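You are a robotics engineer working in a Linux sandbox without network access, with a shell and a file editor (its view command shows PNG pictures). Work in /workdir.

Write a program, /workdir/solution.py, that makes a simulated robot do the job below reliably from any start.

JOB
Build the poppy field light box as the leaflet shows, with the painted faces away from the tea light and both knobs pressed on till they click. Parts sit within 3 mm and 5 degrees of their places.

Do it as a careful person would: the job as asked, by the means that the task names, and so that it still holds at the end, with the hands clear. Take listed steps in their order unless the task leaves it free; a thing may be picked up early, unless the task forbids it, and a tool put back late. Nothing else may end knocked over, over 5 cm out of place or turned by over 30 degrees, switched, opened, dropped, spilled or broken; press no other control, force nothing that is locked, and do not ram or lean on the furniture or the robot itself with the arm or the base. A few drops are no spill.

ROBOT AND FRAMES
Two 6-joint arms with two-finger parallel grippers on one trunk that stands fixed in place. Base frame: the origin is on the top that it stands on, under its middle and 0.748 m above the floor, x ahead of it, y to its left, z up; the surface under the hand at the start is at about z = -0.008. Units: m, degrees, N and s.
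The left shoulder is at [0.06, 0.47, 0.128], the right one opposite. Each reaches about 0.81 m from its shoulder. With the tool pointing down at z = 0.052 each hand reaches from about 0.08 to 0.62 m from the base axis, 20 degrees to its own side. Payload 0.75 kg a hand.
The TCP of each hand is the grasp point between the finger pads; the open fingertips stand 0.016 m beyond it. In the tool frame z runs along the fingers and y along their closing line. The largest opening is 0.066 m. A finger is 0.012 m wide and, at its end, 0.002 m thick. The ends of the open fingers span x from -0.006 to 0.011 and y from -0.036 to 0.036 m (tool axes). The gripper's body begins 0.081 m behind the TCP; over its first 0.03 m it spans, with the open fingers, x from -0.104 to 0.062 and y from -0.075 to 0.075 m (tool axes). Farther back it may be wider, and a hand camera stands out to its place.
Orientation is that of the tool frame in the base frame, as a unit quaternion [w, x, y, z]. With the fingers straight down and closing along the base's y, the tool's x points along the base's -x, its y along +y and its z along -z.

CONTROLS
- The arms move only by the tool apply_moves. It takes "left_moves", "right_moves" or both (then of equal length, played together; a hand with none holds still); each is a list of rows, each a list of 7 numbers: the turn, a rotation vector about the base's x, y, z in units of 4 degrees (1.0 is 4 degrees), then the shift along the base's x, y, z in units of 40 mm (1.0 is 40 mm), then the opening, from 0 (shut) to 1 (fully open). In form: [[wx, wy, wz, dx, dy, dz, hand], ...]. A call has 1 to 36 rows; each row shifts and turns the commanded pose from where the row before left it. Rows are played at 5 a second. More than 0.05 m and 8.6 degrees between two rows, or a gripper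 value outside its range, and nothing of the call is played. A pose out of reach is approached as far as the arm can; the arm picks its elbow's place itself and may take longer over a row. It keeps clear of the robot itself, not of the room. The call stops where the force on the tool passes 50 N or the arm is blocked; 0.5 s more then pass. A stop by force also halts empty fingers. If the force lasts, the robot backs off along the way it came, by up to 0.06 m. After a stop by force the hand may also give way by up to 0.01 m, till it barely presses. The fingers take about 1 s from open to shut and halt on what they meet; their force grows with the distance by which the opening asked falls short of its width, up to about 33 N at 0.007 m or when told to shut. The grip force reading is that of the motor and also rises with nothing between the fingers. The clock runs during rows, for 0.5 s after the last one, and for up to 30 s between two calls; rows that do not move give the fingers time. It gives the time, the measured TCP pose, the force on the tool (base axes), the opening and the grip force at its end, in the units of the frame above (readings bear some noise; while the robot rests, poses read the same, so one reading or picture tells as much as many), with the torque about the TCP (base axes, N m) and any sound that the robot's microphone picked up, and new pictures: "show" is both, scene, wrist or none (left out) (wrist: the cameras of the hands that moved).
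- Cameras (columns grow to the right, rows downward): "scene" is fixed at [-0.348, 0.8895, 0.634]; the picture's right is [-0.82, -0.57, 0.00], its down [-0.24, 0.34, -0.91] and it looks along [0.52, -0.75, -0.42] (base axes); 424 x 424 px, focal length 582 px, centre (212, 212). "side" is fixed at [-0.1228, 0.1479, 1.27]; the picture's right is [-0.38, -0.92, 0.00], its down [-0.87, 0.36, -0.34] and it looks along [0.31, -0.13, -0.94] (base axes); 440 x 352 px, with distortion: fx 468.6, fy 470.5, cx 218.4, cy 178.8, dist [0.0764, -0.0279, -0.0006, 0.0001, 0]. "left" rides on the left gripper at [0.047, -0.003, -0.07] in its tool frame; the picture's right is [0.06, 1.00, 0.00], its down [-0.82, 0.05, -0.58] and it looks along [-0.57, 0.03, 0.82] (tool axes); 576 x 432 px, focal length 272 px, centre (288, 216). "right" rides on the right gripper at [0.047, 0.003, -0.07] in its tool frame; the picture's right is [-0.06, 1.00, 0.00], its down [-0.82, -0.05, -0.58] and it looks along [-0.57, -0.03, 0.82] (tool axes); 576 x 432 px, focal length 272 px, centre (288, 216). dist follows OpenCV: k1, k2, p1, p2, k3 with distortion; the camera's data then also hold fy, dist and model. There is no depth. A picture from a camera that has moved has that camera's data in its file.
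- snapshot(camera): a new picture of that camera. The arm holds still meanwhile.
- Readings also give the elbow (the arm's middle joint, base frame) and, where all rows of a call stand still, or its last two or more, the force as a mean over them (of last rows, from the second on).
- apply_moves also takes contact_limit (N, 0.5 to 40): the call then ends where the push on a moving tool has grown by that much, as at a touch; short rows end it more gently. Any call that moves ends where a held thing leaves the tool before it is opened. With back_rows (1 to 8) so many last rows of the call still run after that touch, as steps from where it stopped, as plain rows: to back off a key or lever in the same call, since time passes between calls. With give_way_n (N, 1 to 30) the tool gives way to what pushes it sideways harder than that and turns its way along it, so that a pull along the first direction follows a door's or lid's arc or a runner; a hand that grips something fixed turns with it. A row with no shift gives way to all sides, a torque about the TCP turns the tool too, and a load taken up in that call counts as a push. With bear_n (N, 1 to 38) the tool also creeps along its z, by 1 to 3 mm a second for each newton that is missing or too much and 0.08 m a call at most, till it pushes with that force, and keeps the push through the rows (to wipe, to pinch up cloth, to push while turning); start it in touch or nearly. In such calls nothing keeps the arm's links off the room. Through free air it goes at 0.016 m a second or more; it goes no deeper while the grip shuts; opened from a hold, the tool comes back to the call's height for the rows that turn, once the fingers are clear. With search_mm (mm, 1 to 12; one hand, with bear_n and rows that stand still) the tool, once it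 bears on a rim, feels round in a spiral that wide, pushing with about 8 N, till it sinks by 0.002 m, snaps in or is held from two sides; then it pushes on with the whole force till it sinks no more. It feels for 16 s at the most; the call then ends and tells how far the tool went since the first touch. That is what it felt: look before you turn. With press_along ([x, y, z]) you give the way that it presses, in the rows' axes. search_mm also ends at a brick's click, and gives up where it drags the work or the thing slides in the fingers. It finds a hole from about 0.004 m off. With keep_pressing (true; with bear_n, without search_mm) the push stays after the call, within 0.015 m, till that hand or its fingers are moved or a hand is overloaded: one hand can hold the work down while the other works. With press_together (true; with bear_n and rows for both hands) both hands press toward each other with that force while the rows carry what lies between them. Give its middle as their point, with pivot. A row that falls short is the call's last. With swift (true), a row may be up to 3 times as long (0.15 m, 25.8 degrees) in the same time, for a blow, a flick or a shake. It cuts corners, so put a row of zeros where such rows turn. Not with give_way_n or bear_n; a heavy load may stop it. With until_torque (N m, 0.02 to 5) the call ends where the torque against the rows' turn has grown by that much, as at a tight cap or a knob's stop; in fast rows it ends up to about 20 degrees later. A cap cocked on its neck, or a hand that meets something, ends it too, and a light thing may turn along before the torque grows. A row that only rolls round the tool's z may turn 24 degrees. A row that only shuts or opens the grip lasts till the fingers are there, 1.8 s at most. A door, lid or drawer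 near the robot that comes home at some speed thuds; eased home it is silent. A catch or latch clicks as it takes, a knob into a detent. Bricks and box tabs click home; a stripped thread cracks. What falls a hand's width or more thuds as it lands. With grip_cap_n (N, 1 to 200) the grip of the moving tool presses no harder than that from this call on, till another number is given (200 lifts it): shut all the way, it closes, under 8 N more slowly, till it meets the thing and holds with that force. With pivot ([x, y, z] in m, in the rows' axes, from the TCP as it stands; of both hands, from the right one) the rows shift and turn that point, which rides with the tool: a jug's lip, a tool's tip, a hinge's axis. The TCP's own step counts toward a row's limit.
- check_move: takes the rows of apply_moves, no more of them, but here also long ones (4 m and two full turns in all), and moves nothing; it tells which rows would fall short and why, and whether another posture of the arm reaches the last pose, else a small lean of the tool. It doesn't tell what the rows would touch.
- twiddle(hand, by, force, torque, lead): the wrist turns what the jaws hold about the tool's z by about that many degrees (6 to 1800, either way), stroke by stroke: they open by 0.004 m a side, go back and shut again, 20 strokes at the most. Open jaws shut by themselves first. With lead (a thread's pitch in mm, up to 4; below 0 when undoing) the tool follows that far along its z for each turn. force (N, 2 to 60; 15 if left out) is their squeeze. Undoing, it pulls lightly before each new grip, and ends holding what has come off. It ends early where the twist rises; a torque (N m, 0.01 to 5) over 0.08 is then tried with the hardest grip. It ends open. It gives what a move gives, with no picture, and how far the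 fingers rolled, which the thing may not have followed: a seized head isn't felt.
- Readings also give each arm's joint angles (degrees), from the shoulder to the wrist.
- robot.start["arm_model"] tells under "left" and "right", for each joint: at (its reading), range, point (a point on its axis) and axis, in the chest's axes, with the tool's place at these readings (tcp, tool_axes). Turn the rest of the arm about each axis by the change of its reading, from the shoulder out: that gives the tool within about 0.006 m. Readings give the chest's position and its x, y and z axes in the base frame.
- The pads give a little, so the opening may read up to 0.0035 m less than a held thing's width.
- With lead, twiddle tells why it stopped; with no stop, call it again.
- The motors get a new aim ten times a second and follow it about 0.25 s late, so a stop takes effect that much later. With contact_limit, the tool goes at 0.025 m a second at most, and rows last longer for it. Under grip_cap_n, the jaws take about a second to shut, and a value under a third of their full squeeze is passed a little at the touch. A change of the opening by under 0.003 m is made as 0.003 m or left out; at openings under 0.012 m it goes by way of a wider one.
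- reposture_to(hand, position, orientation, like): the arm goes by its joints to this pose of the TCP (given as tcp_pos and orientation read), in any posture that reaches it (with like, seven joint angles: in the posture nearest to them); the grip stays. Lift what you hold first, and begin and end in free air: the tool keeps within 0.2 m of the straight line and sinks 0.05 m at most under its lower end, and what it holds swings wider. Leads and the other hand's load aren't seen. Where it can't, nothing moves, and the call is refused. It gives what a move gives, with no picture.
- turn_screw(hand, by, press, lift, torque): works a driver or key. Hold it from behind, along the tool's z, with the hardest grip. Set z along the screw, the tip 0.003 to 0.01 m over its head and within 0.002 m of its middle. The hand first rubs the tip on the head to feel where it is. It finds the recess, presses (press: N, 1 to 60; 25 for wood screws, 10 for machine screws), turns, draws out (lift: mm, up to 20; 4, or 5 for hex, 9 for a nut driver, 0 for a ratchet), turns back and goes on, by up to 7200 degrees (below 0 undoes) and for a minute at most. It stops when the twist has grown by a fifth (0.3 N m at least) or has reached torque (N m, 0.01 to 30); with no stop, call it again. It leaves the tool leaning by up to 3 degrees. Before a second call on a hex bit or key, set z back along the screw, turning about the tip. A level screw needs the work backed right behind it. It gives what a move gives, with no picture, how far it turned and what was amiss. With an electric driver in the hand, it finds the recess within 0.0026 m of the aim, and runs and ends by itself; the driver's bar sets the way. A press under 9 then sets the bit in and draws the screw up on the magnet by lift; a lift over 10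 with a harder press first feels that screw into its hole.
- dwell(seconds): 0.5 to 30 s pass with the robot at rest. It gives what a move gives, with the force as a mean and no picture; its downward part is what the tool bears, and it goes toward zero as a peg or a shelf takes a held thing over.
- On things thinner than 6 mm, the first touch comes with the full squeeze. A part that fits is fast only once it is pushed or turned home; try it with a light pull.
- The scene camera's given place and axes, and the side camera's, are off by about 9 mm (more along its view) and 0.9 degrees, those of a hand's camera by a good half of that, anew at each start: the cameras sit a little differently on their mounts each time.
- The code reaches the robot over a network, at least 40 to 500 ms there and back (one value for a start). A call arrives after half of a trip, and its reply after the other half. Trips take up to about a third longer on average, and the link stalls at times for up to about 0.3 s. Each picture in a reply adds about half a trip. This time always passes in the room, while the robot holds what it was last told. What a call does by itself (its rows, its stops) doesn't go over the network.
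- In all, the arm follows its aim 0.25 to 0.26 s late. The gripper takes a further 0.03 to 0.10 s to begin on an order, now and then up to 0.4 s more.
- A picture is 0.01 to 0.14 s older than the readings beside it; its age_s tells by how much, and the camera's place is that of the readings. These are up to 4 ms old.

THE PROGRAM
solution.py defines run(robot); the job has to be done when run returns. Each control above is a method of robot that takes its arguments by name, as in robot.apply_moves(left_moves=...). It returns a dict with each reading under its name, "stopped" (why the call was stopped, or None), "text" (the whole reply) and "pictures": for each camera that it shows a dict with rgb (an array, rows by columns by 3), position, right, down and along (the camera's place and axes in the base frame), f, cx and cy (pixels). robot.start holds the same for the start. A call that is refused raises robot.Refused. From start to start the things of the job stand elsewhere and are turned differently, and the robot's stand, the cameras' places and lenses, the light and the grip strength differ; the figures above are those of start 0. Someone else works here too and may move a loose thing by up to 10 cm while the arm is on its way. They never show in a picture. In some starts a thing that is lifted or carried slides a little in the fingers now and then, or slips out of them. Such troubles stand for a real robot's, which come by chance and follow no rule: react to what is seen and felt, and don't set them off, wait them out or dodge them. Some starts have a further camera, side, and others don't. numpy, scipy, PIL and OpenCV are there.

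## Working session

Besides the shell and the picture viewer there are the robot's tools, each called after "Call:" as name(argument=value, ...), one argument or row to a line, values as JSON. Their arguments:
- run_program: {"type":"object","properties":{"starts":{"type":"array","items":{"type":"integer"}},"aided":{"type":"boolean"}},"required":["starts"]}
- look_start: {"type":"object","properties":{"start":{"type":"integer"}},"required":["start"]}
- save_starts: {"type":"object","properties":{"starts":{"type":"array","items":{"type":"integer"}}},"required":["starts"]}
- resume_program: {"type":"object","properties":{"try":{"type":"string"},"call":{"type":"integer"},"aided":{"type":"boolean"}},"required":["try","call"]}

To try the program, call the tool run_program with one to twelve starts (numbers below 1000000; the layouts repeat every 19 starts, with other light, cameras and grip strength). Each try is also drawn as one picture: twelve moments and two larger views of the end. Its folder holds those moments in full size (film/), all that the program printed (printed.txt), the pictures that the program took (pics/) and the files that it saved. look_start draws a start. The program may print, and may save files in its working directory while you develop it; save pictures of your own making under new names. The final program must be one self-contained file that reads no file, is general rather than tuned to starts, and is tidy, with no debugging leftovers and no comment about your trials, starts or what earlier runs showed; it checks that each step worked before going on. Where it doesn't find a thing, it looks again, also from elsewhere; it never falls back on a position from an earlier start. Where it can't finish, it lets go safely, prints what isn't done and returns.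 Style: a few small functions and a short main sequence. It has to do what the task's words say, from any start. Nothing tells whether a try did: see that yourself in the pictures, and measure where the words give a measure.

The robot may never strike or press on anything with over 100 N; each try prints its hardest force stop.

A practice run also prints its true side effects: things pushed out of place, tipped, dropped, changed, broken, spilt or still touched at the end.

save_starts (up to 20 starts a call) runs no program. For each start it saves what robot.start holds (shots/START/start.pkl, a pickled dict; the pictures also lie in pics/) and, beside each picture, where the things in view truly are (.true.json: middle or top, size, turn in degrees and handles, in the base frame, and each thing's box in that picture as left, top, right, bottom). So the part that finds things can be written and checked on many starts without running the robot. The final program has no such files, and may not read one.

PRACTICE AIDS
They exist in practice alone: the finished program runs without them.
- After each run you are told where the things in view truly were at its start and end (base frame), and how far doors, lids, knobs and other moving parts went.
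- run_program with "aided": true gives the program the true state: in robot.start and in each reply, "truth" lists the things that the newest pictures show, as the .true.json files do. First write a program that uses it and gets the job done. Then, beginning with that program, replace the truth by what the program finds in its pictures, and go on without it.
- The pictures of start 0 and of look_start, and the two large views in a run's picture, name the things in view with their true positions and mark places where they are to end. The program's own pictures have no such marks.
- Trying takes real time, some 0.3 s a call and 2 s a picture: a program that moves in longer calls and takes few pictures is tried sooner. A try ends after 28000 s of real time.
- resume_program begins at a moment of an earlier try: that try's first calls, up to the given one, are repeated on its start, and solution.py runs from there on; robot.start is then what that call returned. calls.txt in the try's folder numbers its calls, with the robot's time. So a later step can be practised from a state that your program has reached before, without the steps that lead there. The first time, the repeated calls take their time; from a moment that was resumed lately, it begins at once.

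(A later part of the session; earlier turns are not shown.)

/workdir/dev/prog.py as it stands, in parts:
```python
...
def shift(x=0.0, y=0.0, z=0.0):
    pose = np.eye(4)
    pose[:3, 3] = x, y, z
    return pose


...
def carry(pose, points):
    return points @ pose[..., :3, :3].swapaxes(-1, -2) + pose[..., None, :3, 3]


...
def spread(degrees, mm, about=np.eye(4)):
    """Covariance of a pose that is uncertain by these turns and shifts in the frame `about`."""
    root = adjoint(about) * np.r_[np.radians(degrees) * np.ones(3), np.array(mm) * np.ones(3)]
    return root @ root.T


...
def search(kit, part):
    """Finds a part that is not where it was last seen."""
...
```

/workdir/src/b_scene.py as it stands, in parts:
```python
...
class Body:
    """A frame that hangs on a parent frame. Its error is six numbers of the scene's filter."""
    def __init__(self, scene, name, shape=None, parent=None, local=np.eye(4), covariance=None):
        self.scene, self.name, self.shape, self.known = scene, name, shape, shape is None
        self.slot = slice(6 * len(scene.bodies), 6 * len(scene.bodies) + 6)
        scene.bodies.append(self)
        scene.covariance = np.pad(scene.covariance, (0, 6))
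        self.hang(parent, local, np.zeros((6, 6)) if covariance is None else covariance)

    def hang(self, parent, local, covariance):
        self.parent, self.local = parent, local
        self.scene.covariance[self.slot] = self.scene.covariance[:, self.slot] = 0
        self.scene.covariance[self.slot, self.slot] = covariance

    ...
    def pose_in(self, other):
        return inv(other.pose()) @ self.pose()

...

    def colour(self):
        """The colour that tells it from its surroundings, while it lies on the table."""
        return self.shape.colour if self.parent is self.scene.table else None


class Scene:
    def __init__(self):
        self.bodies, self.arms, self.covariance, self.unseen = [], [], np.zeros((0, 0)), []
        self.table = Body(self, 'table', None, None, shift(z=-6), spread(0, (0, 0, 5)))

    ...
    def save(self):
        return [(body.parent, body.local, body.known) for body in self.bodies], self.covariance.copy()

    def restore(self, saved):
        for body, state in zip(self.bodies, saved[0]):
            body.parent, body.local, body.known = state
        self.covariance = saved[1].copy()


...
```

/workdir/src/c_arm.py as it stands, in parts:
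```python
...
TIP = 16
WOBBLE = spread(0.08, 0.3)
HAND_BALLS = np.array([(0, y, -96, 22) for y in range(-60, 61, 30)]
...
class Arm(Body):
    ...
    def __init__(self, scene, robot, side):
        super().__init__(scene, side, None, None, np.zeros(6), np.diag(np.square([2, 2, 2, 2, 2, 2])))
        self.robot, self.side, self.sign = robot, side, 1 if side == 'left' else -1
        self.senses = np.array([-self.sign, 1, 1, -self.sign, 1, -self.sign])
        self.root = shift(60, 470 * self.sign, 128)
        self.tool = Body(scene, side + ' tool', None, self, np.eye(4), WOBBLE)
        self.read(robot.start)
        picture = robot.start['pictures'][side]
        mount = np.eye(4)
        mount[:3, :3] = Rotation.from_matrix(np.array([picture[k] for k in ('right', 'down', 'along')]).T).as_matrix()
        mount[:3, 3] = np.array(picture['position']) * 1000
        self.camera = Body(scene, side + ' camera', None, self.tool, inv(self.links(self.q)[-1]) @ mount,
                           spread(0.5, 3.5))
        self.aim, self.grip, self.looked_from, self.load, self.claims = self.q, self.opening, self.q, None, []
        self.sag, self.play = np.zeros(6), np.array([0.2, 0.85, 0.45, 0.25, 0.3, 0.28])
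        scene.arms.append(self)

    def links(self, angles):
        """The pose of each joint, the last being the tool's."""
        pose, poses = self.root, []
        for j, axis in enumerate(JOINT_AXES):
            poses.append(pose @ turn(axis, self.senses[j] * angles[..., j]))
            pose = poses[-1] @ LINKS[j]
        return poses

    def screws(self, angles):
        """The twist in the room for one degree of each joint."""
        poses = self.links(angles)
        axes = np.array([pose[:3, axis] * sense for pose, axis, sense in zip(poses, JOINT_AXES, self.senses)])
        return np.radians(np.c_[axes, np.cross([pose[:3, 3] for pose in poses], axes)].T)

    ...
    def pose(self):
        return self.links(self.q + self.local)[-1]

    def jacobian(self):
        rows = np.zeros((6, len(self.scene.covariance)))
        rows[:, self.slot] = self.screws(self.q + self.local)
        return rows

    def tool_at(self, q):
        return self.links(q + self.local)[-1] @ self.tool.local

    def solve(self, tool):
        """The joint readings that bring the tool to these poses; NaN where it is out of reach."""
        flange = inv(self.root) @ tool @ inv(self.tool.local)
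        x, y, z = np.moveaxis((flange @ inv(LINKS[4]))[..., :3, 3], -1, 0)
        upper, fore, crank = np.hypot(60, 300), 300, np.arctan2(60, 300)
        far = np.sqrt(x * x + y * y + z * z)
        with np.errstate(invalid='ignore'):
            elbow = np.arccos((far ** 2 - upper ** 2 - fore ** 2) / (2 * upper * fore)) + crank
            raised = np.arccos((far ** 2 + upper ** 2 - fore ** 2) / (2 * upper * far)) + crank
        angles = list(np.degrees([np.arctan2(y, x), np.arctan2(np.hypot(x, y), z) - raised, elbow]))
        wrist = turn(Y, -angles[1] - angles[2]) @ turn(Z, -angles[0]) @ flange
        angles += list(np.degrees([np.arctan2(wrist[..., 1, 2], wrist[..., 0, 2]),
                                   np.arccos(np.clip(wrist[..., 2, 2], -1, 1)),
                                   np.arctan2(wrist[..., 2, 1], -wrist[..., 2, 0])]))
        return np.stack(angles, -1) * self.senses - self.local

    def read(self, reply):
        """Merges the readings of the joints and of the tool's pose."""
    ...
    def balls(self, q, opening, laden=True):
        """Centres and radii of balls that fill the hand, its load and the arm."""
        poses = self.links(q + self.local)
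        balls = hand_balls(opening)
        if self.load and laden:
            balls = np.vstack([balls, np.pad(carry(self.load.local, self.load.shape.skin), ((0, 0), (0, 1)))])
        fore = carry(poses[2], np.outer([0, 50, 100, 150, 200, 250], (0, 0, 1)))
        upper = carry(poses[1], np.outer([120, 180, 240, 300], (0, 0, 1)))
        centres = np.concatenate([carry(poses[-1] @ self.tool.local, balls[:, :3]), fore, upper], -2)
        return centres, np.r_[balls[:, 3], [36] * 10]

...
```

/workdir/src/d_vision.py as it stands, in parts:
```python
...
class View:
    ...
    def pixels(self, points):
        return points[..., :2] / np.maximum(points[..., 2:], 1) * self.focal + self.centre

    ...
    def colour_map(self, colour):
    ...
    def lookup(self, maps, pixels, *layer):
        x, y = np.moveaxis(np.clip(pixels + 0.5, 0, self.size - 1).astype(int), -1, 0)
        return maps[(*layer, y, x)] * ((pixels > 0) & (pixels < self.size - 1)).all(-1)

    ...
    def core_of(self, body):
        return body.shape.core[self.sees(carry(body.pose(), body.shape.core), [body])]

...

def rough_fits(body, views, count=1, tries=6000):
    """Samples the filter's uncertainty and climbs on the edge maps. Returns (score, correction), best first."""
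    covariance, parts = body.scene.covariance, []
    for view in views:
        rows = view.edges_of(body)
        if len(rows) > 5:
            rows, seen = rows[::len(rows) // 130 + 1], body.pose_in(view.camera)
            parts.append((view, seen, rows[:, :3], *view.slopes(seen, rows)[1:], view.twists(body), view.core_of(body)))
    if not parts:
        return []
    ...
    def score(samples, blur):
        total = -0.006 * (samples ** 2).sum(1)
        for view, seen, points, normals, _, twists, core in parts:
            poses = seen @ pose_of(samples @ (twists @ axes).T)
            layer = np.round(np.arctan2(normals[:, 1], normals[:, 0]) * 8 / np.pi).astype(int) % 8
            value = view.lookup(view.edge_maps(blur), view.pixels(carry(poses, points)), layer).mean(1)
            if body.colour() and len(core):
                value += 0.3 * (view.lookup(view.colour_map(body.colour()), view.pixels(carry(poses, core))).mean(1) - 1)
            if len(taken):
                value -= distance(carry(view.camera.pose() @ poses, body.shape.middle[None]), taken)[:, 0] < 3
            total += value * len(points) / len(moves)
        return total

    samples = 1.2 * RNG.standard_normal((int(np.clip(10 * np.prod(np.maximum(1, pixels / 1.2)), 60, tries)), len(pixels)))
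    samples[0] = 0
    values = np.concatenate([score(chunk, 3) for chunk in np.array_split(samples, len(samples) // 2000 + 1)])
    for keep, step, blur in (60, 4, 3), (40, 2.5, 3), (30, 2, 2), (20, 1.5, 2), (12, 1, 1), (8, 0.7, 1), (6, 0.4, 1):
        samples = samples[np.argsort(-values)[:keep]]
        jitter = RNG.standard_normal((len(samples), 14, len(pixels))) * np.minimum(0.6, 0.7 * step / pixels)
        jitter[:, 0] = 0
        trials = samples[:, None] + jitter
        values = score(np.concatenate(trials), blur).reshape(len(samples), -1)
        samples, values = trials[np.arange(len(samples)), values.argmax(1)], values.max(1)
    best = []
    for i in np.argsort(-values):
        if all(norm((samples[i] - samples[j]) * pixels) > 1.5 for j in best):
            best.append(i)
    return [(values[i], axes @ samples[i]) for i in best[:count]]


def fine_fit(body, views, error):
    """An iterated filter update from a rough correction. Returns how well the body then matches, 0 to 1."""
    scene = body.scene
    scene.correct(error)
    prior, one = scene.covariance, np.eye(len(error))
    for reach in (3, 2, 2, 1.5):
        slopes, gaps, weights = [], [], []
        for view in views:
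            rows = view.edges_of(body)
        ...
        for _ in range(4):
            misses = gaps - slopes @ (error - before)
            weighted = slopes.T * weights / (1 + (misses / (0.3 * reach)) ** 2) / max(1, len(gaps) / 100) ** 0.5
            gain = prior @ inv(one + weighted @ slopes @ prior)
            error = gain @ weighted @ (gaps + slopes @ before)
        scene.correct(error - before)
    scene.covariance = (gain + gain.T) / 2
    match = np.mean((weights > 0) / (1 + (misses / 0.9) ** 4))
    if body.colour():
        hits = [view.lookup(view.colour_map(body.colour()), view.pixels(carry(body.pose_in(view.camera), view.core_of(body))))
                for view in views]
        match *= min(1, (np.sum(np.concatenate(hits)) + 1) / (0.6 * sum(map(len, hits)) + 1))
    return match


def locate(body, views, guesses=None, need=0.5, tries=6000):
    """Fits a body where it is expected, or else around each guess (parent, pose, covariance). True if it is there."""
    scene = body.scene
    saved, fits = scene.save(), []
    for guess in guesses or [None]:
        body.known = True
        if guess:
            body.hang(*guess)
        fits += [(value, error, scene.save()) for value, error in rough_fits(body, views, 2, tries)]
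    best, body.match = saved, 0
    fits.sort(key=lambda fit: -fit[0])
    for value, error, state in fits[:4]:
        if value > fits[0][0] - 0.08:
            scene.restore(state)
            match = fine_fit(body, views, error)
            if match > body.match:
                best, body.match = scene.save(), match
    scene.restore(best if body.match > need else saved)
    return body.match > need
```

```bash
cd /workdir; cat dev/ev.py dev/dbg.py dev/sim.py; cat dev/survey.txt | head -60; sed -n 1,400p runs/008_start7/dev.txt | cut -c1-170 | head -150
```

```text
"""ev.py run:ev ... : refit and show"""
from wrap import *
from dbg import *
import glob
ims=[]; half=90; refit=True; sc=2; gamma=.7; allb=False
for a in sys.argv[1:]:
    if a[0]=='-':
        if a=='-n': refit=False
        elif a=='-a': allb=True
        elif a[1]=='s': sc=float(a[2:])
        else: half=int(a[1:])
        continue
    r,es=a.split(':')
    for e in es.split(','):
        body,views,guesses,aa,k=load(glob.glob(f'/workdir/runs/*{r}/ev{int(e):03d}.pkl')[0])
        if refit:
            k['need']=0.05; locate(body,views,guesses,*aa,**k)
        print(r,e,say(body,body.parent))
        for v in views: ims.append(overlay(v,None if allb else [body],sc,(body,half) if half else None,gamma))
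montage(ims,'m.png',min(len(ims),max(1,int(1500//ims[0].shape[1]))))
import numpy as np, cv2, pickle
import prog
from prog import *
np.set_printoptions(linewidth=200,suppress=True,precision=2)
def overlay(view,bodies=None,sc=2,crop=None,gamma=1):
    sc_=sc; im=(255*(view.rgb/255)**gamma).astype(np.uint8)[:,:,::-1]; im=cv2.resize(im,None,fx=sc,fy=sc,interpolation=cv2.INTER_CUBIC)
    scene=view.arm.scene
    for b in bodies or scene.things():
        rows=view.edges_of(b)
        if not len(rows): continue
        u,n,_=view.slopes(b.pose_in(view.camera),rows); gap,st=view.nearest_edges(u,n,1.5)
        for p,g,s in zip(u,gap,st):
            col=(0,255,0) if s>3 and abs(g)<.8 else (0,0,255) if s>3 else (255,0,255)
            cv2.circle(im,tuple(np.round((p+.5)*sc*16-8).astype(int)),int(11+3*sc),col,-1,cv2.LINE_AA,4)
    if crop is not None:
        c=view.pixels(carry(crop[0].pose_in(view.camera),crop[0].shape.middle[None]))[0].clip(0,view.size); h=int(crop[1]*sc)
        im=np.pad(im,((h,h),(h,h),(0,0))); x,y=(c*sc).astype(int); im=im[y:y+2*h,x:x+2*h]
    return im[::-1,::-1].copy()
def montage(ims,fn='m.png',cols=3,sc=1):
    H=max(i.shape[0] for i in ims); W=max(i.shape[1] for i in ims); ims=[np.pad(i,((0,H-i.shape[0]),(0,W-i.shape[1]),(0,0))) for i in ims]
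    while len(ims)%cols: ims.append(ims[0]*0)
    im=np.vstack([np.hstack(ims[i:i+cols]) for i in range(0,len(ims),cols)])
    cv2.imwrite(fn,im if sc==1 else cv2.resize(im,None,fx=sc,fy=sc,interpolation=cv2.INTER_AREA))
def say(b,ref=None):
    T=b.pose() if ref is None else b.pose_in(ref); return f"{b.name} {T[:3,3].round(1)} yaw {heading(T):.1f} tilt {np.degrees(np.arccos(min(1,T[2,2]))):.1f} match {getattr(b,'match',0):.2f}"
"""kinematic dry run of the planner on the true layouts"""
from dbg import *
import json,sys,time,glob
def make(n):
    class R:
        start=pickle.load(open(f'/workdir/shots/{n}/start.pkl','rb'))
        def snapshot(s,camera): return s.start
    kit=Kit(R()); T={}
    for f in glob.glob(f'/workdir/shots/{n}/pics/*.true.json'):
        for t in json.load(open(f))['things']: T[t['name'],tuple(t['centre'])]=t
    T=list(T.values()); z0=[t for t in T if t['name']=='grooved base'][0]['foot_top_z'][0]*1000; kit.table.local=shift(z=z0)
    def get(name): return [t for t in T if name in t['name']]
    def P(t,z): return shift(t['centre'][0]*1000,t['centre'][1]*1000,z)@turn(Z,t['yaw'])
    def put(b,p,par=None): b.hang(par or kit.table,p,spread(.1,.3)); b.known=True
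    put(kit.base,P(get('grooved')[0],0)); put(kit.tray,P(get('case parts')[0],0)); put(kit.rack,P(get('cut-out')[0],0)); kit.rack.shape=RACK
    put(kit.leaflet,P(get('leaflet')[0],0)@shift(y=-96.5)); put(kit.light,P(get('tea light')[0],6)); put(kit.roof,P(get('roof')[0],6))
    for b,c in zip(kit.panels,PAINTS): put(b,inv(kit.rack.local)@P(get(c+' ')[-1] if c!='yellow' else get('wheat')[0],6),kit.rack); b.name=c
    for b,t in zip(kit.walls,get('side wall')): put(b,P(t,6)@turn(Z,90))
    for b,t in zip(kit.knobs,get('knob')): put(b,P(t,6) if t['tilt']<40 else P(t,6)@shift(-12,0,8)@turn(Y,83.2))
    for a in kit.arms: a.q=a.solve(shift(280,300*a.sign,270)@turn(Z,-35*a.sign)@DOWN); kit.covariance[a.slot]*=.01; kit.covariance[a.camera.slot]*=.01
    return kit
def follow(s,path,grip=None,free=True):
    assert np.isfinite(path).all(); s.q=path[-1]
    if grip is not None: s.grip=s.opening=grip
def squeeze(s,grip,**k): s.grip=grip; s.opening=grip if grip else HANDLING[CUR[0].shape].width
Arm.follow=follow; Arm.squeeze=squeeze; CUR=[0]
def loc(body,views,*a,**k):
    N.append(sum(len(v.edges_of(body)) for v in views)); return True
prog.locate=loc; N=[]
P0=prog.plan
def plan_(kit,part,seat):
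    t=time.time(); r=P0(kit,part,seat); arm,g,par,pl=r; a=(part.pose()@g)[2,2]; b=(par.pose()@pl@g)[2,2]
    print(f"{part.name[:4]}:{arm.side[0]}{np.degrees(np.arccos(-a*.99999)):.0f}/{np.degrees(np.arccos(-b*.99999)):.0f}"+('' if par is kit.base else '>'+str(pl[:2,3].round().astype(int))),end=' ',flush=True); return r
prog.plan=plan_
ini=Trouble.__init__; Trouble.__init__=lambda s,m:(print('[',m,']',end=' '),ini(s,m))[0]
if __name__=='__main__':
  for n in map(int,sys.argv[1:]):
    kit=make(n); t=time.time(); print(n,end=': ')
    try:
        for part,seat in steps(kit):
            CUR[0]=part; install(kit,part,seat)
    except Trouble as e: print('FAILED',end='')
    print(f'{time.time()-t:.0f}s')
== start 0 L [0.3842, 0.1609, 0.2059] R [0.3233, -0.1417, 0.2534] [('scene', [-0.35, 0.89, 0.63], 582.5, (424, 424)), ('side', [-0.12, 0.15, 1.27], 468.6, (352, 440))]
    blue sky panel [0.222, 0.224, 0.048] [0.14, 0.004, 0.1] -85.0 0 [-0.002, 0.098]
    case parts board [0.293, -0.215, 0.0] [0.23, 0.26, 0.016] -88.0 0 [-0.008, 0.008]
    case roof [0.225, -0.217, 0.01] [0.184, 0.108, 0.025] -88.0 0 [-0.002, 0.023]
    cut-out board [0.258, 0.227, 0.001] [0.18, 0.2, 0.018] -85.0 0 [-0.008, 0.01]
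    dark wooden knob [0.33, -0.295, 0.01] [0.02, 0.02, 0.025] -88.0 0 [-0.002, 0.023]
    dark wooden knob [0.353, -0.217, 0.007] [0.02, 0.02, 0.025] 97.0 83 [-0.004, 0.019]
    electric tea light [0.389, -0.266, 0.016] [0.038, 0.038, 0.037] -88.0 0 [-0.002, 0.035]
    green grass panel [0.294, 0.231, 0.048] [0.14, 0.004, 0.1] -85.0 0 [-0.002, 0.098]
    grooved base [0.262, 0.016, 0.055] [0.184, 0.158, 0.126] -85.0 0 [-0.008, 0.118]
    light box leaflet [0.532, 0.031, 0.124] [0.42, 0.193, 0.265] -89.0 0 [-0.008, 0.257]
    purple hill panel [0.258, 0.227, 0.048] [0.14, 0.004, 0.1] -85.0 0 [-0.002, 0.098]
    red poppy panel [0.186, 0.221, 0.048] [0.14, 0.004, 0.1] -85.0 0 [-0.002, 0.098]
    side wall [0.358, -0.13, 0.042] [0.014, 0.104, 0.089] -88.0 0 [-0.002, 0.086]
    side wall [0.36, -0.182, 0.042] [0.014, 0.104, 0.089] -88.0 0 [-0.002, 0.086]
    yellow t-shirt [0.343, 0.463, 0.014] None None None None
    yellow wheat panel [0.33, 0.234, 0.048] [0.14, 0.004, 0.1] -85.0 0 [-0.002, 0.098]
== start 1 L [0.285, 0.0449, 0.2639] R [0.3225, -0.2637, 0.2437] [('scene', [-0.06, -0.01, 0.97], 494.4, (424, 424)), ('side', [-0.43, 0.96, 1.26], 468.6, (352, 440))]
    blue sky panel [0.246, 0.22, 0.046] [0.14, 0.004, 0.1] -97.0 0 [-0.004, 0.096]
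    case parts board [0.239, -0.24, -0.002] [0.23, 0.26, 0.016] -97.0 0 [-0.01, 0.006]
    case roof [0.171, -0.232, 0.009] [0.184, 0.108, 0.025] -97.0 0 [-0.004, 0.021]
    cut-out board [0.281, 0.215, -0.001] [0.18, 0.2, 0.018] -97.0 0 [-0.01, 0.008]
    dark wooden knob [0.251, -0.263, 0.006] [0.02, 0.02, 0.025] 105.0 83 [-0.006, 0.017]
    dark wooden knob [0.263, -0.325, 0.009] [0.02, 0.02, 0.025] -97.0 0 [-0.004, 0.021]
    electric tea light [0.326, -0.306, 0.015] [0.038, 0.038, 0.037] -97.0 0 [-0.004, 0.033]
    green grass panel [0.317, 0.211, 0.046] [0.14, 0.004, 0.1] -97.0 0 [-0.004, 0.096]
    grooved base [0.19, 0.002, 0.053] [0.184, 0.158, 0.126] -97.0 0 [-0.01, 0.116]
    light box leaflet [0.513, -0.006, 0.123] [0.42, 0.193, 0.265] -97.0 0 [-0.01, 0.255]
    napkin [0.309, -0.461, 0.018] None None None None
    purple hill panel [0.281, 0.215, 0.046] [0.14, 0.004, 0.1] -97.0 0 [-0.004, 0.096]
    red poppy panel [0.21, 0.224, 0.046] [0.14, 0.004, 0.1] -97.0 0 [-0.004, 0.096]
    side wall [0.31, -0.218, 0.04] [0.014, 0.104, 0.089] -97.0 0 [-0.004, 0.085]
    side wall [0.316, -0.166, 0.04] [0.014, 0.104, 0.089] -97.0 0 [-0.004, 0.085]
    yellow wheat panel [0.353, 0.206, 0.046] [0.14, 0.004, 0.1] -97.0 0 [-0.004, 0.096]
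== start 2 L [0.3502, 0.0419, 0.2119] R [0.2985, -0.189, 0.304] [('scene', [-0.27, 0.55, 0.35], 485.3, (424, 424)), ('side', [0.04, -0.09, 0.96], 467.3, (352, 440))]
    blue sky panel [0.285, 0.181, 0.054] [0.14, 0.004, 0.1] -98.0 0 [0.004, 0.104]
    case parts board [0.288, -0.264, 0.006] [0.23, 0.26, 0.016] -96.0 0 [-0.002, 0.014]
    case roof [0.22, -0.256, 0.016] [0.184, 0.108, 0.025] -96.0 0 [0.004, 0.029]
    cut-out board [0.321, 0.176, 0.007] [0.18, 0.2, 0.018] -98.0 0 [-0.002, 0.016]
    dark wooden knob [0.305, -0.311, 0.013] [0.02, 0.02, 0.025] -173.0 83 [0.002, 0.025]
    dark wooden knob [0.312, -0.349, 0.016] [0.02, 0.02, 0.025] -96.0 0 [0.004, 0.029]
    electric tea light [0.358, -0.299, 0.022] [0.038, 0.038, 0.037] -61.0 0 [0.004, 0.041]
    green grass panel [0.356, 0.171, 0.054] [0.14, 0.004, 0.1] -98.0 0 [0.004, 0.104]
    grooved base [0.262, -0.038, 0.061] [0.184, 0.158, 0.126] 0.0 0 [-0.002, 0.124]
    light box leaflet [0.56, -0.046, 0.13] [0.42, 0.193, 0.265] -95.0 0 [-0.002, 0.263]
    purple hill panel [0.321, 0.176, 0.054] [0.14, 0.004, 0.1] -98.0 0 [0.004, 0.104]
    red poppy panel [0.249, 0.186, 0.054] [0.14, 0.004, 0.1] -98.0 0 [0.004, 0.104]
    side wall [0.359, -0.242, 0.048] [0.014, 0.104, 0.089] -96.0 0 [0.004, 0.092]
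    side wall [0.365, -0.19, 0.048] [0.014, 0.104, 0.089] -96.0 0 [0.004, 0.092]
    yellow t-shirt [0.437, 0.399, 0.02] None None None None
    yellow wheat panel [0.392, 0.166, 0.054] [0.14, 0.004, 0.1] -98.0 0 [0.004, 0.104]
== start 3 L [0.338, 0.0991, 0.2128] R [0.3539, -0.2216, 0.2455] [('scene', [-0.09, -0.0, 0.64], 215.6, (424, 424)), ('side', [-0.09, 0.01, 0.96], 468.6, (352, 440))]
    blue sky panel [0.21, 0.202, 0.054] [0.14, 0.004, 0.1] -89.0 0 [0.004, 0.104]
    case parts board [0.276, -0.249, 0.006] [0.23, 0.26, 0.016] -89.0 0 [-0.002, 0.014]
    case roof [0.208, -0.25, 0.016] [0.184, 0.108, 0.025] -89.0 0 [0.004, 0.029]
    cut-out board [0.246, 0.203, 0.007] [0.18, 0.2, 0.018] -89.0 0 [-0.002, 0.016]
    dark wooden knob [0.311, -0.276, 0.016] [0.02, 0.02, 0.025] -89.0 0 [0.004, 0.029]
    dark wooden knob [0.312, -0.33, 0.016] [0.02, 0.02, 0.025] -89.0 0 [0.004, 0.029]
    electric tea light [0.371, -0.302, 0.022] [0.038, 0.038, 0.037] -89.0 0 [0.004, 0.041]
    green grass panel [0.282, 0.203, 0.054] [0.14, 0.004, 0.1] -89.0 0 [0.004, 0.104]
  travel c2 left [ 38. -15.  98.   0.  97.   3.] err [-0.   0.2  0.4  0.3 -0.1 -0.1]
  travel c4 right [ 38. -14.  98.  -0.  97.   3.] err [ 0.   0.6  0.1 -0.3 -0.1 -0.1]
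  travel c5 right [72.  4. 81. -0. 94.  7.] err [-0.1  0.4  0.5  0.  -0.2  0.2]
  ev001 c6 r G36 ok  base [211.7  40.6   0. ] yaw -8.6 tilt 0.0 match 0.90 on table n [441] 4.2s
  travel c7 right [  74.   37.   50.  -17.   86. -122.] err [ 0.1  0.3 -0.   0.1  0.1 -0.2]
  ev002 c8 r  ok  base [219.4  46.5   0. ] yaw -9.5 tilt 0.0 match 0.94 on table n [409] 0.2s
  travel c9 right [ 54.  18.  78.  23.  78. -76.] err [-0.1 -0.2 -0.1  0.1 -0.   0.2]
  ev003 c10 r  ok  base [215.4  47.9  -0. ] yaw -10.5 tilt 0.0 match 0.91 on table n [448] 0.2s
  travel c11 right [  67.   32.   53.  -30.   86. -114.] err [ 0.   0.4 -0.   0.2  0.4 -0.1]
  ev004 c12 r  ok  base [223.6  45.1  -0. ] yaw -11.7 tilt 0.0 match 0.86 on table n [392] 0.2s
  ev005 c12 r G1 ok  leaflet [399.1  28.    0. ] yaw -87.1 tilt 0.0 match 0.66 on table n [47] 0.1s
  travel c14 right [ 71.   8.  96. -31.  56.  56.] err [ 0.1 -0.6  0.3 -0.1 -0.2  0.3]
  ev006 c15 r  ok  leaflet [396.6  29.    0. ] yaw -86.8 tilt 0.0 match 0.77 on table n [89] 0.1s
  ev007 c15 r  BAD base [225.   43.7  -0. ] yaw -11.9 tilt 0.0 match 0.42 on table n [60] 0.0s
  travel c17 right [ 79.  10. 101. -80.  59. -82.] err [-0.   0.5 -0.   0.   0.4 -0.4]
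  ev008 c18 r  ok  leaflet [396.9  28.1   0. ] yaw -86.8 tilt 0.0 match 0.69 on table n [55] 0.1s
  ev009 c18 r  ok  base [227.8  41.2  -0. ] yaw -12.3 tilt 0.0 match 0.81 on table n [175] 0.1s
  travel c19 right [ 83.   3.  99. -40. 103. -65.] err [ 0.1 -0.8 -0.   0.3 -0.3  0.2]
  ev010 c20 r  ok  base [226.8  41.7  -0. ] yaw -12.2 tilt 0.0 match 0.99 on table n [38] 0.1s
  ev011 c20 r G4 ok  parts board [ 259.  -215.5    0. ] yaw -86.9 tilt 0.0 match 0.95 on table n [150] 0.2s
  travel c22 right [ 64.  -5. 106.  -2.  81.  94.] err [-0.2 -0.1 -0.2  0.  -0.2 -0. ]
  ev012 c23 r  ok  parts board [ 258.8 -214.8    0. ] yaw -86.7 tilt 0.0 match 0.91 on table n [145] 0.1s
  ev013 c23 r  ok  base [222.1  43.8   0. ] yaw -11.7 tilt 0.0 match 0.85 on table n [64] 0.0s
  travel c24 right [ 55.  -2. 103.  -9.  91. -49.] err [ 0.2  0.6 -0.1 -0.4  0.4 -0.1]
  ev014 c25 r  ok  parts board [ 257.7 -213.9    0. ] yaw -86.5 tilt 0.0 match 0.87 on table n [162] 0.1s
  ev015 c25 r  ok  base [220.9  44.4   0. ] yaw -11.6 tilt 0.0 match 0.90 on table n [480] 0.1s
  travel c26 right [ 36. -16.  98.   1.  99.   1.] err [ 0.  -1.   0.2  0.   0.1  0.5]
  travel c27 left [ 49.  -4.  86.   3. 107.  18.] err [ 0.2  0.7 -0.1 -0.3  0.2  0.2]
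  ev016 c28 l  ok  base [225.9  42.7   0. ] yaw -12.1 tilt 0.0 match 0.94 on table n [284] 0.2s
  ev017 c28 l G4 ok  panel rack [217.2 257.3  -0. ] yaw -88.3 tilt 0.0 match 0.93 on table n [407] 0.4s
  travel c30 left [125.   2. 120. -32.  93. 139.] err [-0.1  0.3  0.   0.1 -0.2 -0.2]
  ev018 c31 l  ok  panel rack [222.  256.2  -0. ] yaw -88.6 tilt 0.0 match 0.91 on table n [415] 0.2s
  ev019 c31 l  ok  base [230.5  41.    0. ] yaw -12.6 tilt 0.0 match 0.98 on table n [303] 0.1s
  travel c33 left [ 17. -11. 118.  34.  92.  59.] err [ 0.  -0.9 -0.  -0.2 -0.   0.5]
  ev020 c34 l  ok  panel rack [220.6 256.3  -0. ] yaw -88.5 tilt 0.0 match 0.91 on table n [485] 0.1s
  ev021 c34 l  ok  base [229.4  41.4   0. ] yaw -12.5 tilt 0.0 match 0.93 on table n [271] 0.1s
  travel c36 left [ 68.  22.  71.  -2.  92. -72.] err [-0.   0.9 -0.1 -0.1  0.5 -0.3]
  ev022 c37 l  ok  base [229.3  41.4   0. ] yaw -12.5 tilt 0.0 match 0.94 on table n [414] 0.2s
  travel c39 left [112.  -3. 121. -43. 102. -48.] err [-0.2 -1.   0.1  0.5 -0.3 -0.1]
  ev023 c40 l  ok  panel rack [220.1 256.5  -0. ] yaw -88.5 tilt 0.0 match 0.82 on table n [122] 0.1s
  ev024 c40 l  ok  panel [ -0.  -72.1   5.9] yaw 0.0 tilt 0.4 match 0.93 on panel rack n [64] 0.0s
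  ev025 c40 l  ok  panel [  0.1 -36.    5.9] yaw -0.0 tilt 0.3 match 0.94 on panel rack n [76] 0.0s
  ev026 c40 l  ok  panel [ 0.  -0.1  6.1] yaw 0.0 tilt 0.2 match 0.98 on panel rack n [66] 0.0s
  ev027 c40 l  ok  panel [-0.  36.   6.2] yaw 0.0 tilt 0.1 match 0.98 on panel rack n [62] 0.0s
  ev028 c40 l  ok  panel [-0.  72.1  6.2] yaw 0.0 tilt 0.1 match 0.97 on panel rack n [60] 0.0s
  ev029 c40 l  ok  base [229.4  41.5   0. ] yaw -12.5 tilt 0.0 match 0.95 on table n [149] 0.1s
  travel c41 left [ 38. -14.  98.  -1.  99.   4.] err [ 0.3  0.   0.1 -0.2  0.  -0.2]
  travel c42 right [ 52.  -5.  91.  -5. 106. -36.] err [ 0.   1.1 -0.1  0.  -0.2 -0.4]
  ev030 c43 r  ok  base [229.4  41.5   0. ] yaw -12.5 tilt 0.0 match 0.90 on table n [493] 0.2s
  ev031 c43 r  ok  parts board [ 262.  -217.3    0. ] yaw -87.5 tilt 0.0 match 0.82 on table n [184] 0.1s
  ev032 c43 r  ok  panel rack [220.1 256.6  -0. ] yaw -88.5 tilt 0.0 match 0.87 on table n [180] 0.1s
  ev033 c43 r G36 ok  roof [ 194.4 -220.5    6. ] yaw 92.5 tilt 0.0 match 0.85 on table n [191] 3.4s
  ev034 c43 r G36 ok  side wall [ 326.7 -132.5    6. ] yaw -177.2 tilt 0.0 match 0.88 on table n [132] 3.1s
  ev035 c43 r G36 ok  side wall [ 328.9 -184.6    6. ] yaw 2.4 tilt 0.0 match 0.92 on table n [99] 3.1s
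  ev036 c43 r G4 ok  tea light [ 349.3 -285.6    6. ] yaw 1.7 tilt 0.0 match 0.91 on table n [75] 0.2s
  ev037 c43 r G52 ok  knob [ 301.  -298.9    6. ] yaw 0.5 tilt 0.0 match 0.78 on table n [46] 1.6s
  ev038 c43 r G52 ok  knob [ 281.4 -230.8    6. ] yaw -0.8 tilt 0.0 match 0.61 on table n [48] 1.6s
  travel c44 right [ 37. -16.  98.   1.  99.   1.] err [ 0.  -0.8 -0.1  0.1 -0.1  0.3]
base [229.5  41.5  -9.5] yaw -12.5 tilt 0.0 match 0.90
parts board [ 262.2 -217.3   -9.5] yaw -87.5 tilt 0.0 match 0.82
panel rack [220.1 256.6  -9.5] yaw -88.5 tilt 0.0 match 0.87
leaflet [401.4  25.6  -9.5] yaw -87.5 tilt 0.0 match 0.69
tea light [ 349.3 -285.6   -3.5] yaw 1.7 tilt 0.0 match 0.91
roof [ 194.4 -220.5   -3.5] yaw 92.5 tilt 0.0 match 0.85
red panel [148.  254.7  -3.6] yaw -88.5 tilt 0.3 match 0.93
blue panel [184.1 255.5  -3.7] yaw -88.5 tilt 0.3 match 0.94
purple panel [220.  256.5  -3.5] yaw -88.5 tilt 0.2 match 0.98
green panel [256.  257.5  -3.4] yaw -88.5 tilt 0.1 match 0.98
yellow panel [292.1 258.5  -3.3] yaw -88.5 tilt 0.1 match 0.97
side wall [ 326.7 -132.5   -3.5] yaw -177.2 tilt 0.0 match 0.88
side wall [ 328.9 -184.6   -3.5] yaw 2.4 tilt 0.0 match 0.92
knob [ 301.  -298.9   -3.5] yaw 0.5 tilt 0.0 match 0.78
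knob [ 281.4 -230.8   -3.5] yaw -0.8 tilt 0.0 match 0.61
[-0.32 -0.43  0.14  0.82 -1.52 -1.18] [-0.18 -0.2  -0.4  -0.07  0.04  0.1 ] [0.2  0.85 0.45 0.25 0.3  0.28]
[ 0.37  0.06  0.26 -1.12 -2.02  2.41] [-0.28 -0.36 -0.27 -0.01 -0.11 -0.36] [0.2  0.85 0.45 0.25 0.3  0.28]
STEP 0 c44 tea light
PLAN c44 tea light right tilt 20/20 base [ 0. 54. 10.]
  travel c45 right [  22.   17.  102.   14.   79. -146.] err [-0.2  0.7  0.3 -0.  -0.6 -0.4]
  ev039 c46 r  BAD tea light [ 349.3 -285.6    6. ] yaw 1.7 tilt 0.0 match 0.02 on table n [76] 0.1s
  travel c47 right [ 33.  -2.  77.  -8. 114. -49.] err [ 0.1 -0.9  0.2 -0.4  0.4  0.1]
  ev040 c48 r  ok  base [229.5  41.5   0. ] yaw -12.5 tilt 0.0 match 0.85 on table n [286] 0.2s
  ev041 c48 r  ok  parts board [ 262.1 -217.3    0. ] yaw -87.5 tilt 0.0 match 0.97 on table n [166] 0.0s
  ev042 c48 r  ok  panel rack [220.  256.6  -0. ] yaw -88.5 tilt 0.0 match 0.72 on table n [139] 0.0s
  ev043 c48 r G4 ok  tea light [ 351.  -222.4    6. ] yaw -0.5 tilt 0.0 match 0.84 on table n [74] 0.2s
  TROUBLE 48 the tea light had moved
PLAN c48 tea light right tilt 20/20 base [ 0. 54. 10.]
  travel c49 right [ 27.   7. 116.  25.  56. -88.] err [-0.1  0.7 -0.3  0.1 -0.1 -0.1]
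  ev044 c50 r  ok  tea light [ 350.5 -223.4    6. ] yaw -0.8 tilt 0.0 match 0.53 on table n [75] 0.1s
  settle 0.60 in 0
  settle 0.82 in 3
 squeeze c56 0 -> 36.3 F 6.9
  travel c60 right [ 70.  37.  48.   7.  79. -20.] err [-0.2  1.  -1.1  0.   0.9 -0.1]
  travel c61 left [  35.   26.   84.   35.   93. -124.] err [-0.4  0.9 -0.1 -0.2 -0.1 -0. ]
  ev045 c62 l  ok  tea light [ 3.6 -0.1 24.1] yaw -80.6 tilt 160.8 match 0.87 on right tool n [47] 0.1s
  ev046 c62 l  ok  base [229.   41.4   0. ] yaw -12.5 tilt 0.0 match 0.91 on table n [476] 0.1s
 measure c62 in base [  1.4  56.2 153.7] in tool [ 3.5 -0.1 24.1]
  settle 0.61 in 1
 lower c64 h11.0 stays -1.7 rel [ 0.  -0.4  9.3] [ 0.2 -0.2 -0.4]
  ev047 c66 l+r  ok  tea light [ 4.   0.4 23.8] yaw -80.6 tilt 160.6 match 0.88 on right tool n [41, 69] 0.3s
  ev048 c66 l+r  ok  base [228.9  41.4   0. ] yaw -12.5 tilt 0.0 match 0.84 on table n [292, 94] 0.1s
 measure c66 in base [-0.2 53.  19.3] in tool [ 3.9  0.4 23.9]
  settle 0.25 in 1
 lower c68 h8.5 stays -0.5 rel [-0.2  0.   8. ] [-0.3  0.1  0.2]
 lower c69 h1.0 stays 0.4 rel [-0.4 -0.6  1.4] [-0.1  0.1  0.1]
 lower c70 h0.0 stays 0.2 rel [-0.  -0.9  0.2] [-0.2  0.  -0.4]
  ev049 c71 l  ok  tea light [ 4.3  0.4 24.4] yaw -80.6 tilt 160.1 match 0.88 on right tool n [30] 0.1s
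  ev050 c71 l  ok  base [228.9  41.4   0. ] yaw -12.5 tilt 0.0 match 0.86 on table n [278] 0.1s
 measure c71 in base [-0.1 53.   9.6] in tool [ 4.3  0.4 24.4]
 squeeze c72 45 -> 45.3 F 0.0
  ev051 c75 l  ok  tea light [ 0.2 54.   8.7] yaw -0.0 tilt 0.2 match 0.93 on base n [60] 0.1s
  travel c76 right [ 37. -16.  98.   1.  99.   1.] err [ 0.  -1.1  0.1  0.1 -0.1  0.3]
STEP 1 c76 blue panel
PLAN c76 blue panel left tilt 10/10 base [ 0. 15.  8.]
  travel c77 left [ 66.  -8. 115.  -5.  84. -21.] err [-0.1 -0.6  0.2  0.1 -0.2 -0.2]
  ev052 c78 l  ok  blue panel [  0.2 -35.6   5.8] yaw -0.0 tilt 0.3 match 0.96 on panel rack n [53] 0.1s
  settle 1.24 in 0
  settle 0.50 in 3
 squeeze c84 0 -> 3.0 F 31.2
  travel c88 left [ 62.  29.  45.   7. 115.  53.] err [-0.1  0.1 -0.2 -0.1  0.4 -0.2]
  travel c89 right [ 84.   2. 111. -35.  38.  48.] err [ 0.   1.  -0.3  0.5  0.6 -0.3]
  ev053 c90 r  ok  blue panel [  5.3   0.5 103. ] yaw -179.9 tilt 171.4 match 0.97 on left tool n [77] 0.1s
  ev054 c90 r  ok  base [228.7  41.4   0. ] yaw -12.6 tilt 0.0 match 0.89 on table n [295] 0.1s
 measure c90 in base [  0.5  17.6 159.7] in tool [  5.1   0.5 103. ]
  settle 0.77 in 3
 lower c94 h17.0 stays -2.0 rel [-0.1  0.3 15. ] [-0.  -0.1 -0.2]
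  ev055 c96 r+l  ok  blue panel [  5.5  -0.2 103.4] yaw 179.9 tilt 171.3 match 0.95 on left tool n [106, 65] 0.3s
  ev056 c96 r+l  ok  base [228.7  41.4   0. ] yaw -12.5 tilt 0.0 match 0.89 on table n [211, 143] 0.1s
 measure c96 in base [-0.6 14.1 22.9] in tool [  5.5  -0.2 103.5]
  settle 0.35 in 7
 lower c104 h14.5 stays -0.2 rel [ 0.  -0.  14.3] [-0.1  0.3 -0.2]
 lower c105 h7.0 stays 1.0 rel [-1.5  0.5  8. ] [-0.   0.2 -0.2]
 lower c106 h0.3 stays 4.1 rel [-1.1 -0.4  4.4] [-0.3  0.  -0. ]
  ev057 c107 r  ok  blue panel [ 13.3   0.1 103.9] yaw 179.9 tilt 175.7 match 0.81 on left tool n [80] 0.1s
  ev058 c107 r  ok  base [228.8  41.4   0. ] yaw -12.6 tilt 0.0 match 0.87 on table n [211] 0.1s
 measure c107 in base [-8.9 15.  13.2] in tool [ 13.3   0.1 103.9]
  settle 0.20 in 2
 lower c111 h17.0 stays 0.0 rel [-0.1  0.1 17. ] [ 0.1 -0.2  0. ]
  ev059 c113 r+l  ok  blue panel [ 13.6  -0.1 104.1] yaw 179.9 tilt 176.4 match 0.89 on left tool n [106, 67] 0.3s
  ev060 c113 r+l  ok  base [228.8  41.4   0. ] yaw -12.6 tilt 0.0 match 0.90 on table n [221, 147] 0.1s
 measure c113 in base [-0.5 15.  24.8] in tool [ 13.6  -0.1 104.1]
  settle 1.12 in 7
 lower c121 h14.5 stays -2.2 rel [ 0.1 -0.8 12.3] [-0.2 -0.5  0. ]
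 lower c122 h7.0 stays 0.1 rel [0.2 1.1 7.1] [-0.   0.1  0.2]
 lower c123 h0.3 stays 2.5 rel [0.5 0.3 2.8] [-0.1  0.   0.2]
  ev061 c124 r  ok  blue panel [ 21.6   0.1 102.4] yaw 179.8 tilt 178.9 match 0.78 on left tool n [84] 0.1s
  ev062 c124 r  ok  base [228.8  41.4   0. ] yaw -12.6 tilt 0.0 match 0.87 on table n [212] 0.1s
 measure c124 in base [-7.4 15.5 13. ] in tool [ 21.6   0.1 102.5]
  settle 0.84 in 1
 lower c127 h17.0 stays 0.0 rel [-0.6  0.2 17. ] [-0.1  0.1  0.3]
  ev063 c129 r+l  ok  blue panel [ 21.8  -0.2 102.7] yaw 179.9 tilt 178.4 match 0.89 on left tool n [107, 66] 0.3s
```

View /workdir/start0/pics/000_scene.png

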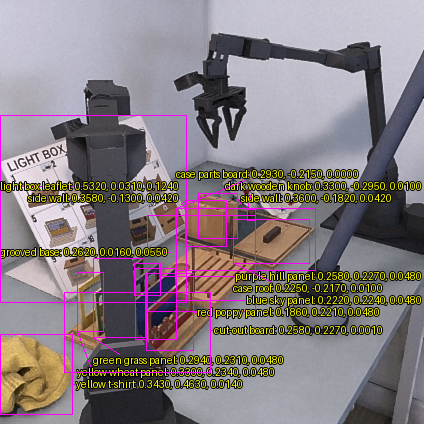

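```bash
cd /workdir && cp -r src src_v1 && python - <<'EOF'
import re
def sub(fn, a, b, n=1):
    s=open(fn).read(); assert s.count(a)>=1, (fn,a); open(fn,'w').write(s.replace(a,b) if n==0 else s.replace(a,b,n))
f='src/c_arm.py'
sub(f,"WOBBLE = spread(0.08, 0.3)","WOBBLE = spread(0.15, 0.6)")
sub(f,"""        super().__init__(scene, side, None, None, np.zeros(6), np.diag(np.square([2, 2, 2, 2, 2, 2])))
        self.robot, self.side, self.sign = robot, side, 1 if side == 'left' else -1
        self.senses = np.array([-self.sign, 1, 1, -self.sign, 1, -self.sign])
        self.root = shift(60, 470 * self.sign, 128)
""","""        self.robot, self.side, self.sign = robot, side, 1 if side == 'left' else -1
        self.senses = np.array([-self.sign, 1, 1, -self.sign, 1, -self.sign])
        self.root = shift(60, 470 * self.sign, 128)
        stand = Body(scene, side + ' stand', None, None, np.eye(4), spread(0.3, 3.5, self.root))
        super().__init__(scene, side, None, stand, np.zeros(6), np.eye(6) * 2.3 ** 2)
""")
sub(f,'''        """The pose of each joint, the last being the tool's."""''','''        """The nominal pose of each joint, the last being the tool's."""''')
sub(f,"""        return self.links(self.q + self.local)[-1]

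    def jacobian(self):
        rows = np.zeros((6, len(self.scene.covariance)))
        rows[:, self.slot] = self.screws(self.q + self.local)
        return rows

    def tool_at(self, q):
        return self.links(q + self.local)[-1] @ self.tool.local
""","""        return self.parent.local @ self.links(self.q + self.local)[-1]

    def jacobian(self):
        rows = self.parent.jacobian()
        rows[:, self.slot] = self.screws(self.q + self.local)
        return rows
""")
sub(f,"flange = inv(self.root) @ tool","flange = inv(self.parent.local @ self.root) @ tool")
sub(f,"        poses = self.links(q + self.local)\n        balls","        poses = self.parent.local @ self.links(q + self.local)\n        balls")
f='src/b_scene.py'
sub(f,'''
    def colour(self):
        """The colour that tells it from its surroundings, while it lies on the table."""
        return self.shape.colour if self.parent is self.scene.table else None
''','')
f='src/d_vision.py'
sub(f,"def rough_fits(body, views, count=1, tries=6000):","def rough_fits(body, views, colour):")
sub(f,"Returns (score, correction), best first.","Returns the two best (score, correction).")
sub(f,"""            if body.colour() and len(core):
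                value += 0.3 * (view.lookup(view.colour_map(body.colour()), view.pixels(carry(poses, core))).mean(1) - 1)
""","""            if colour and len(core):
                value += 0.3 * (view.lookup(view.colour_map(colour), view.pixels(carry(poses, core))).mean(1) - 1)
""")
sub(f,"""    samples = 1.2 * RNG.standard_normal((int(np.clip(10 * np.prod(np.maximum(1, pixels / 1.2)), 60, tries)), len(pixels)))
""","""    count = int(np.clip(10 * np.prod(np.maximum(1, pixels / 1.2)), 60, 6000))
    samples = 1.2 * RNG.standard_normal((count, len(pixels)))
""")
sub(f,"for i in best[:count]]","for i in best[:2]]")
sub(f,"def fine_fit(body, views, error):","def fine_fit(body, views, colour, error):")
sub(f,"""    if body.colour():
        hits = [view.lookup(view.colour_map(body.colour()), view.pixels(carry(body.pose_in(view.camera), view.core_of(body))))
                for view in views]
        match *= min(1, (np.sum(np.concatenate(hits)) + 1) / (0.6 * sum(map(len, hits)) + 1))
""","""    if colour:
        cores = [view.pixels(carry(body.pose_in(view.camera), view.core_of(body))) for view in views]
        hits = np.concatenate([view.lookup(view.colour_map(colour), core) for view, core in zip(views, cores)])
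        match *= min(1, (hits.sum() + 1) / (0.6 * len(hits) + 1))
""")
s=open(f).read(); s=s[:s.index('def locate')]+'''def locate(body, views, guesses=(), need=None):
    """Fits a body where it is expected, or else around each guess (parent, pose, covariance). True if it is there."""
    scene = body.scene
    saved, fits = scene.save(), []
    for guess in guesses or [None]:
        body.known = True
        if guess:
            body.hang(*guess)
        colour = body.parent is scene.table and (guess or body.shape.skin is not None) and body.shape.colour
        fits += [(value, colour, error, scene.save()) for value, error in rough_fits(body, views, colour)]
    best, body.match = saved, 0
    fits.sort(key=lambda fit: -fit[0])
    for value, colour, error, state in fits[:4]:
        if value > fits[0][0] - 0.08:
            scene.restore(state)
            match = fine_fit(body, views, colour, error)
            if match > body.match:
                best, body.match = scene.save(), match
    found = body.match > (need or body.shape.need)
    scene.restore(best if found else saved)
    return found
'''
open(f,'w').write(s)
EOF
grep -n "ok \|BAD" runs/00[678]*/dev.txt | awk '{print}' | python -c "
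import sys,re,collections
d=collections.defaultdict(list)
for l in sys.stdin:
    m=re.search(r'(ok |BAD) (.*?) \[.*match ([\d.]+) on (.*?) n \[(.*?)\]',l)
    if m: d[(m[2].split()[-1],m[4].split()[-1],'G' if re.search(' G\d',l) else '')].append((float(m[3]),m[5]))
for k,v in sorted(d.items()): v.sort(); print(k,len(v),' '.join(f'{a:.2f}({n})' for a,n in v[:9]),'med',v[len(v)//2][0])
" 2>/dev/null
```

```text
('base', 'table', '') 154 0.03(66) 0.06(125) 0.14(95, 33) 0.14(95, 33) 0.15(205) 0.22(101) 0.26(166) 0.30(465) 0.33(387) med 0.92
('base', 'table', 'G') 10 0.90(441) 0.91(441) 0.91(442) 0.91(487) 0.91(487) 0.92(488) 0.92(499) 0.93(499) 0.94(458) med 0.92
('board', 'table', '') 33 0.50(130) 0.64(211) 0.66(142) 0.67(163) 0.75(177) 0.75(184) 0.81(167) 0.82(184) 0.84(218) med 0.9
('board', 'table', 'G') 9 0.74(147) 0.77(136) 0.85(181) 0.88(216) 0.90(197) 0.93(213) 0.95(150) 0.97(173) 0.98(197) med 0.9
('knob', 'None', 'G') 3 0.25(0) 0.41(0) 0.42(0) med 0.41
('knob', 'table', 'G') 17 0.61(47) 0.61(48) 0.62(29) 0.67(12) 0.67(51) 0.67(54) 0.74(50) 0.76(48) 0.78(46) med 0.78
('leaflet', 'None', 'G') 1 0.47(14) med 0.47
('leaflet', 'table', '') 18 0.45(91) 0.47(99) 0.52(74) 0.55(73) 0.57(54) 0.57(88) 0.66(54) 0.67(58) 0.67(92) med 0.69
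('leaflet', 'table', 'G') 10 0.63(61) 0.66(47) 0.67(104) 0.75(43) 0.75(89) 0.78(90) 0.82(73) 0.85(73) 0.90(44) med 0.78
('light', 'base', '') 1 0.93(60) med 0.93
('light', 'table', '') 8 0.02(76) 0.12(76) 0.53(75) 0.81(74) 0.82(74) 0.87(76) 0.94(74) 0.95(76) med 0.82
('light', 'table', 'G') 11 0.84(74) 0.89(77) 0.91(75) 0.94(74) 0.94(77) 0.96(75) 0.97(73) 0.97(75) 0.98(76) med 0.96
('light', 'tool', '') 12 0.35(53) 0.40(53) 0.57(55, 66) 0.58(50) 0.59(50) 0.59(55, 66) 0.77(50) 0.80(64) 0.87(47) med 0.77
('panel', 'base', '') 4 0.79(92) 0.91(93) 0.93(95) 0.97(95) med 0.93
('panel', 'rack', '') 55 0.69(66) 0.75(69) 0.79(81) 0.81(74) 0.84(81) 0.86(65) 0.88(75) 0.88(75) 0.88(85) med 0.93
('panel', 'tool', '') 18 0.78(84) 0.81(80) 0.81(84) 0.84(78) 0.87(114) 0.89(106, 67) 0.89(107, 66) 0.89(83) 0.91(104, 76) med 0.91
('rack', 'table', '') 34 0.53(437) 0.72(139) 0.74(200) 0.74(465) 0.77(153) 0.77(157) 0.77(503) 0.79(438) 0.82(122) med 0.91
('rack', 'table', 'G') 9 0.91(541) 0.92(382) 0.93(407) 0.93(492) 0.93(525) 0.93(557) 0.93(585) 0.94(436) 0.94(519) med 0.93
('roof', 'table', 'G') 9 0.81(203) 0.85(191) 0.89(164) 0.89(169) 0.93(169) 0.93(223) 0.94(194) 0.94(201) 0.96(203) med 0.93
('wall', 'table', 'G') 18 0.87(117) 0.88(132) 0.89(112) 0.89(133) 0.91(110) 0.92(116) 0.92(132) 0.92(95) 0.92(99) med 0.93
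```

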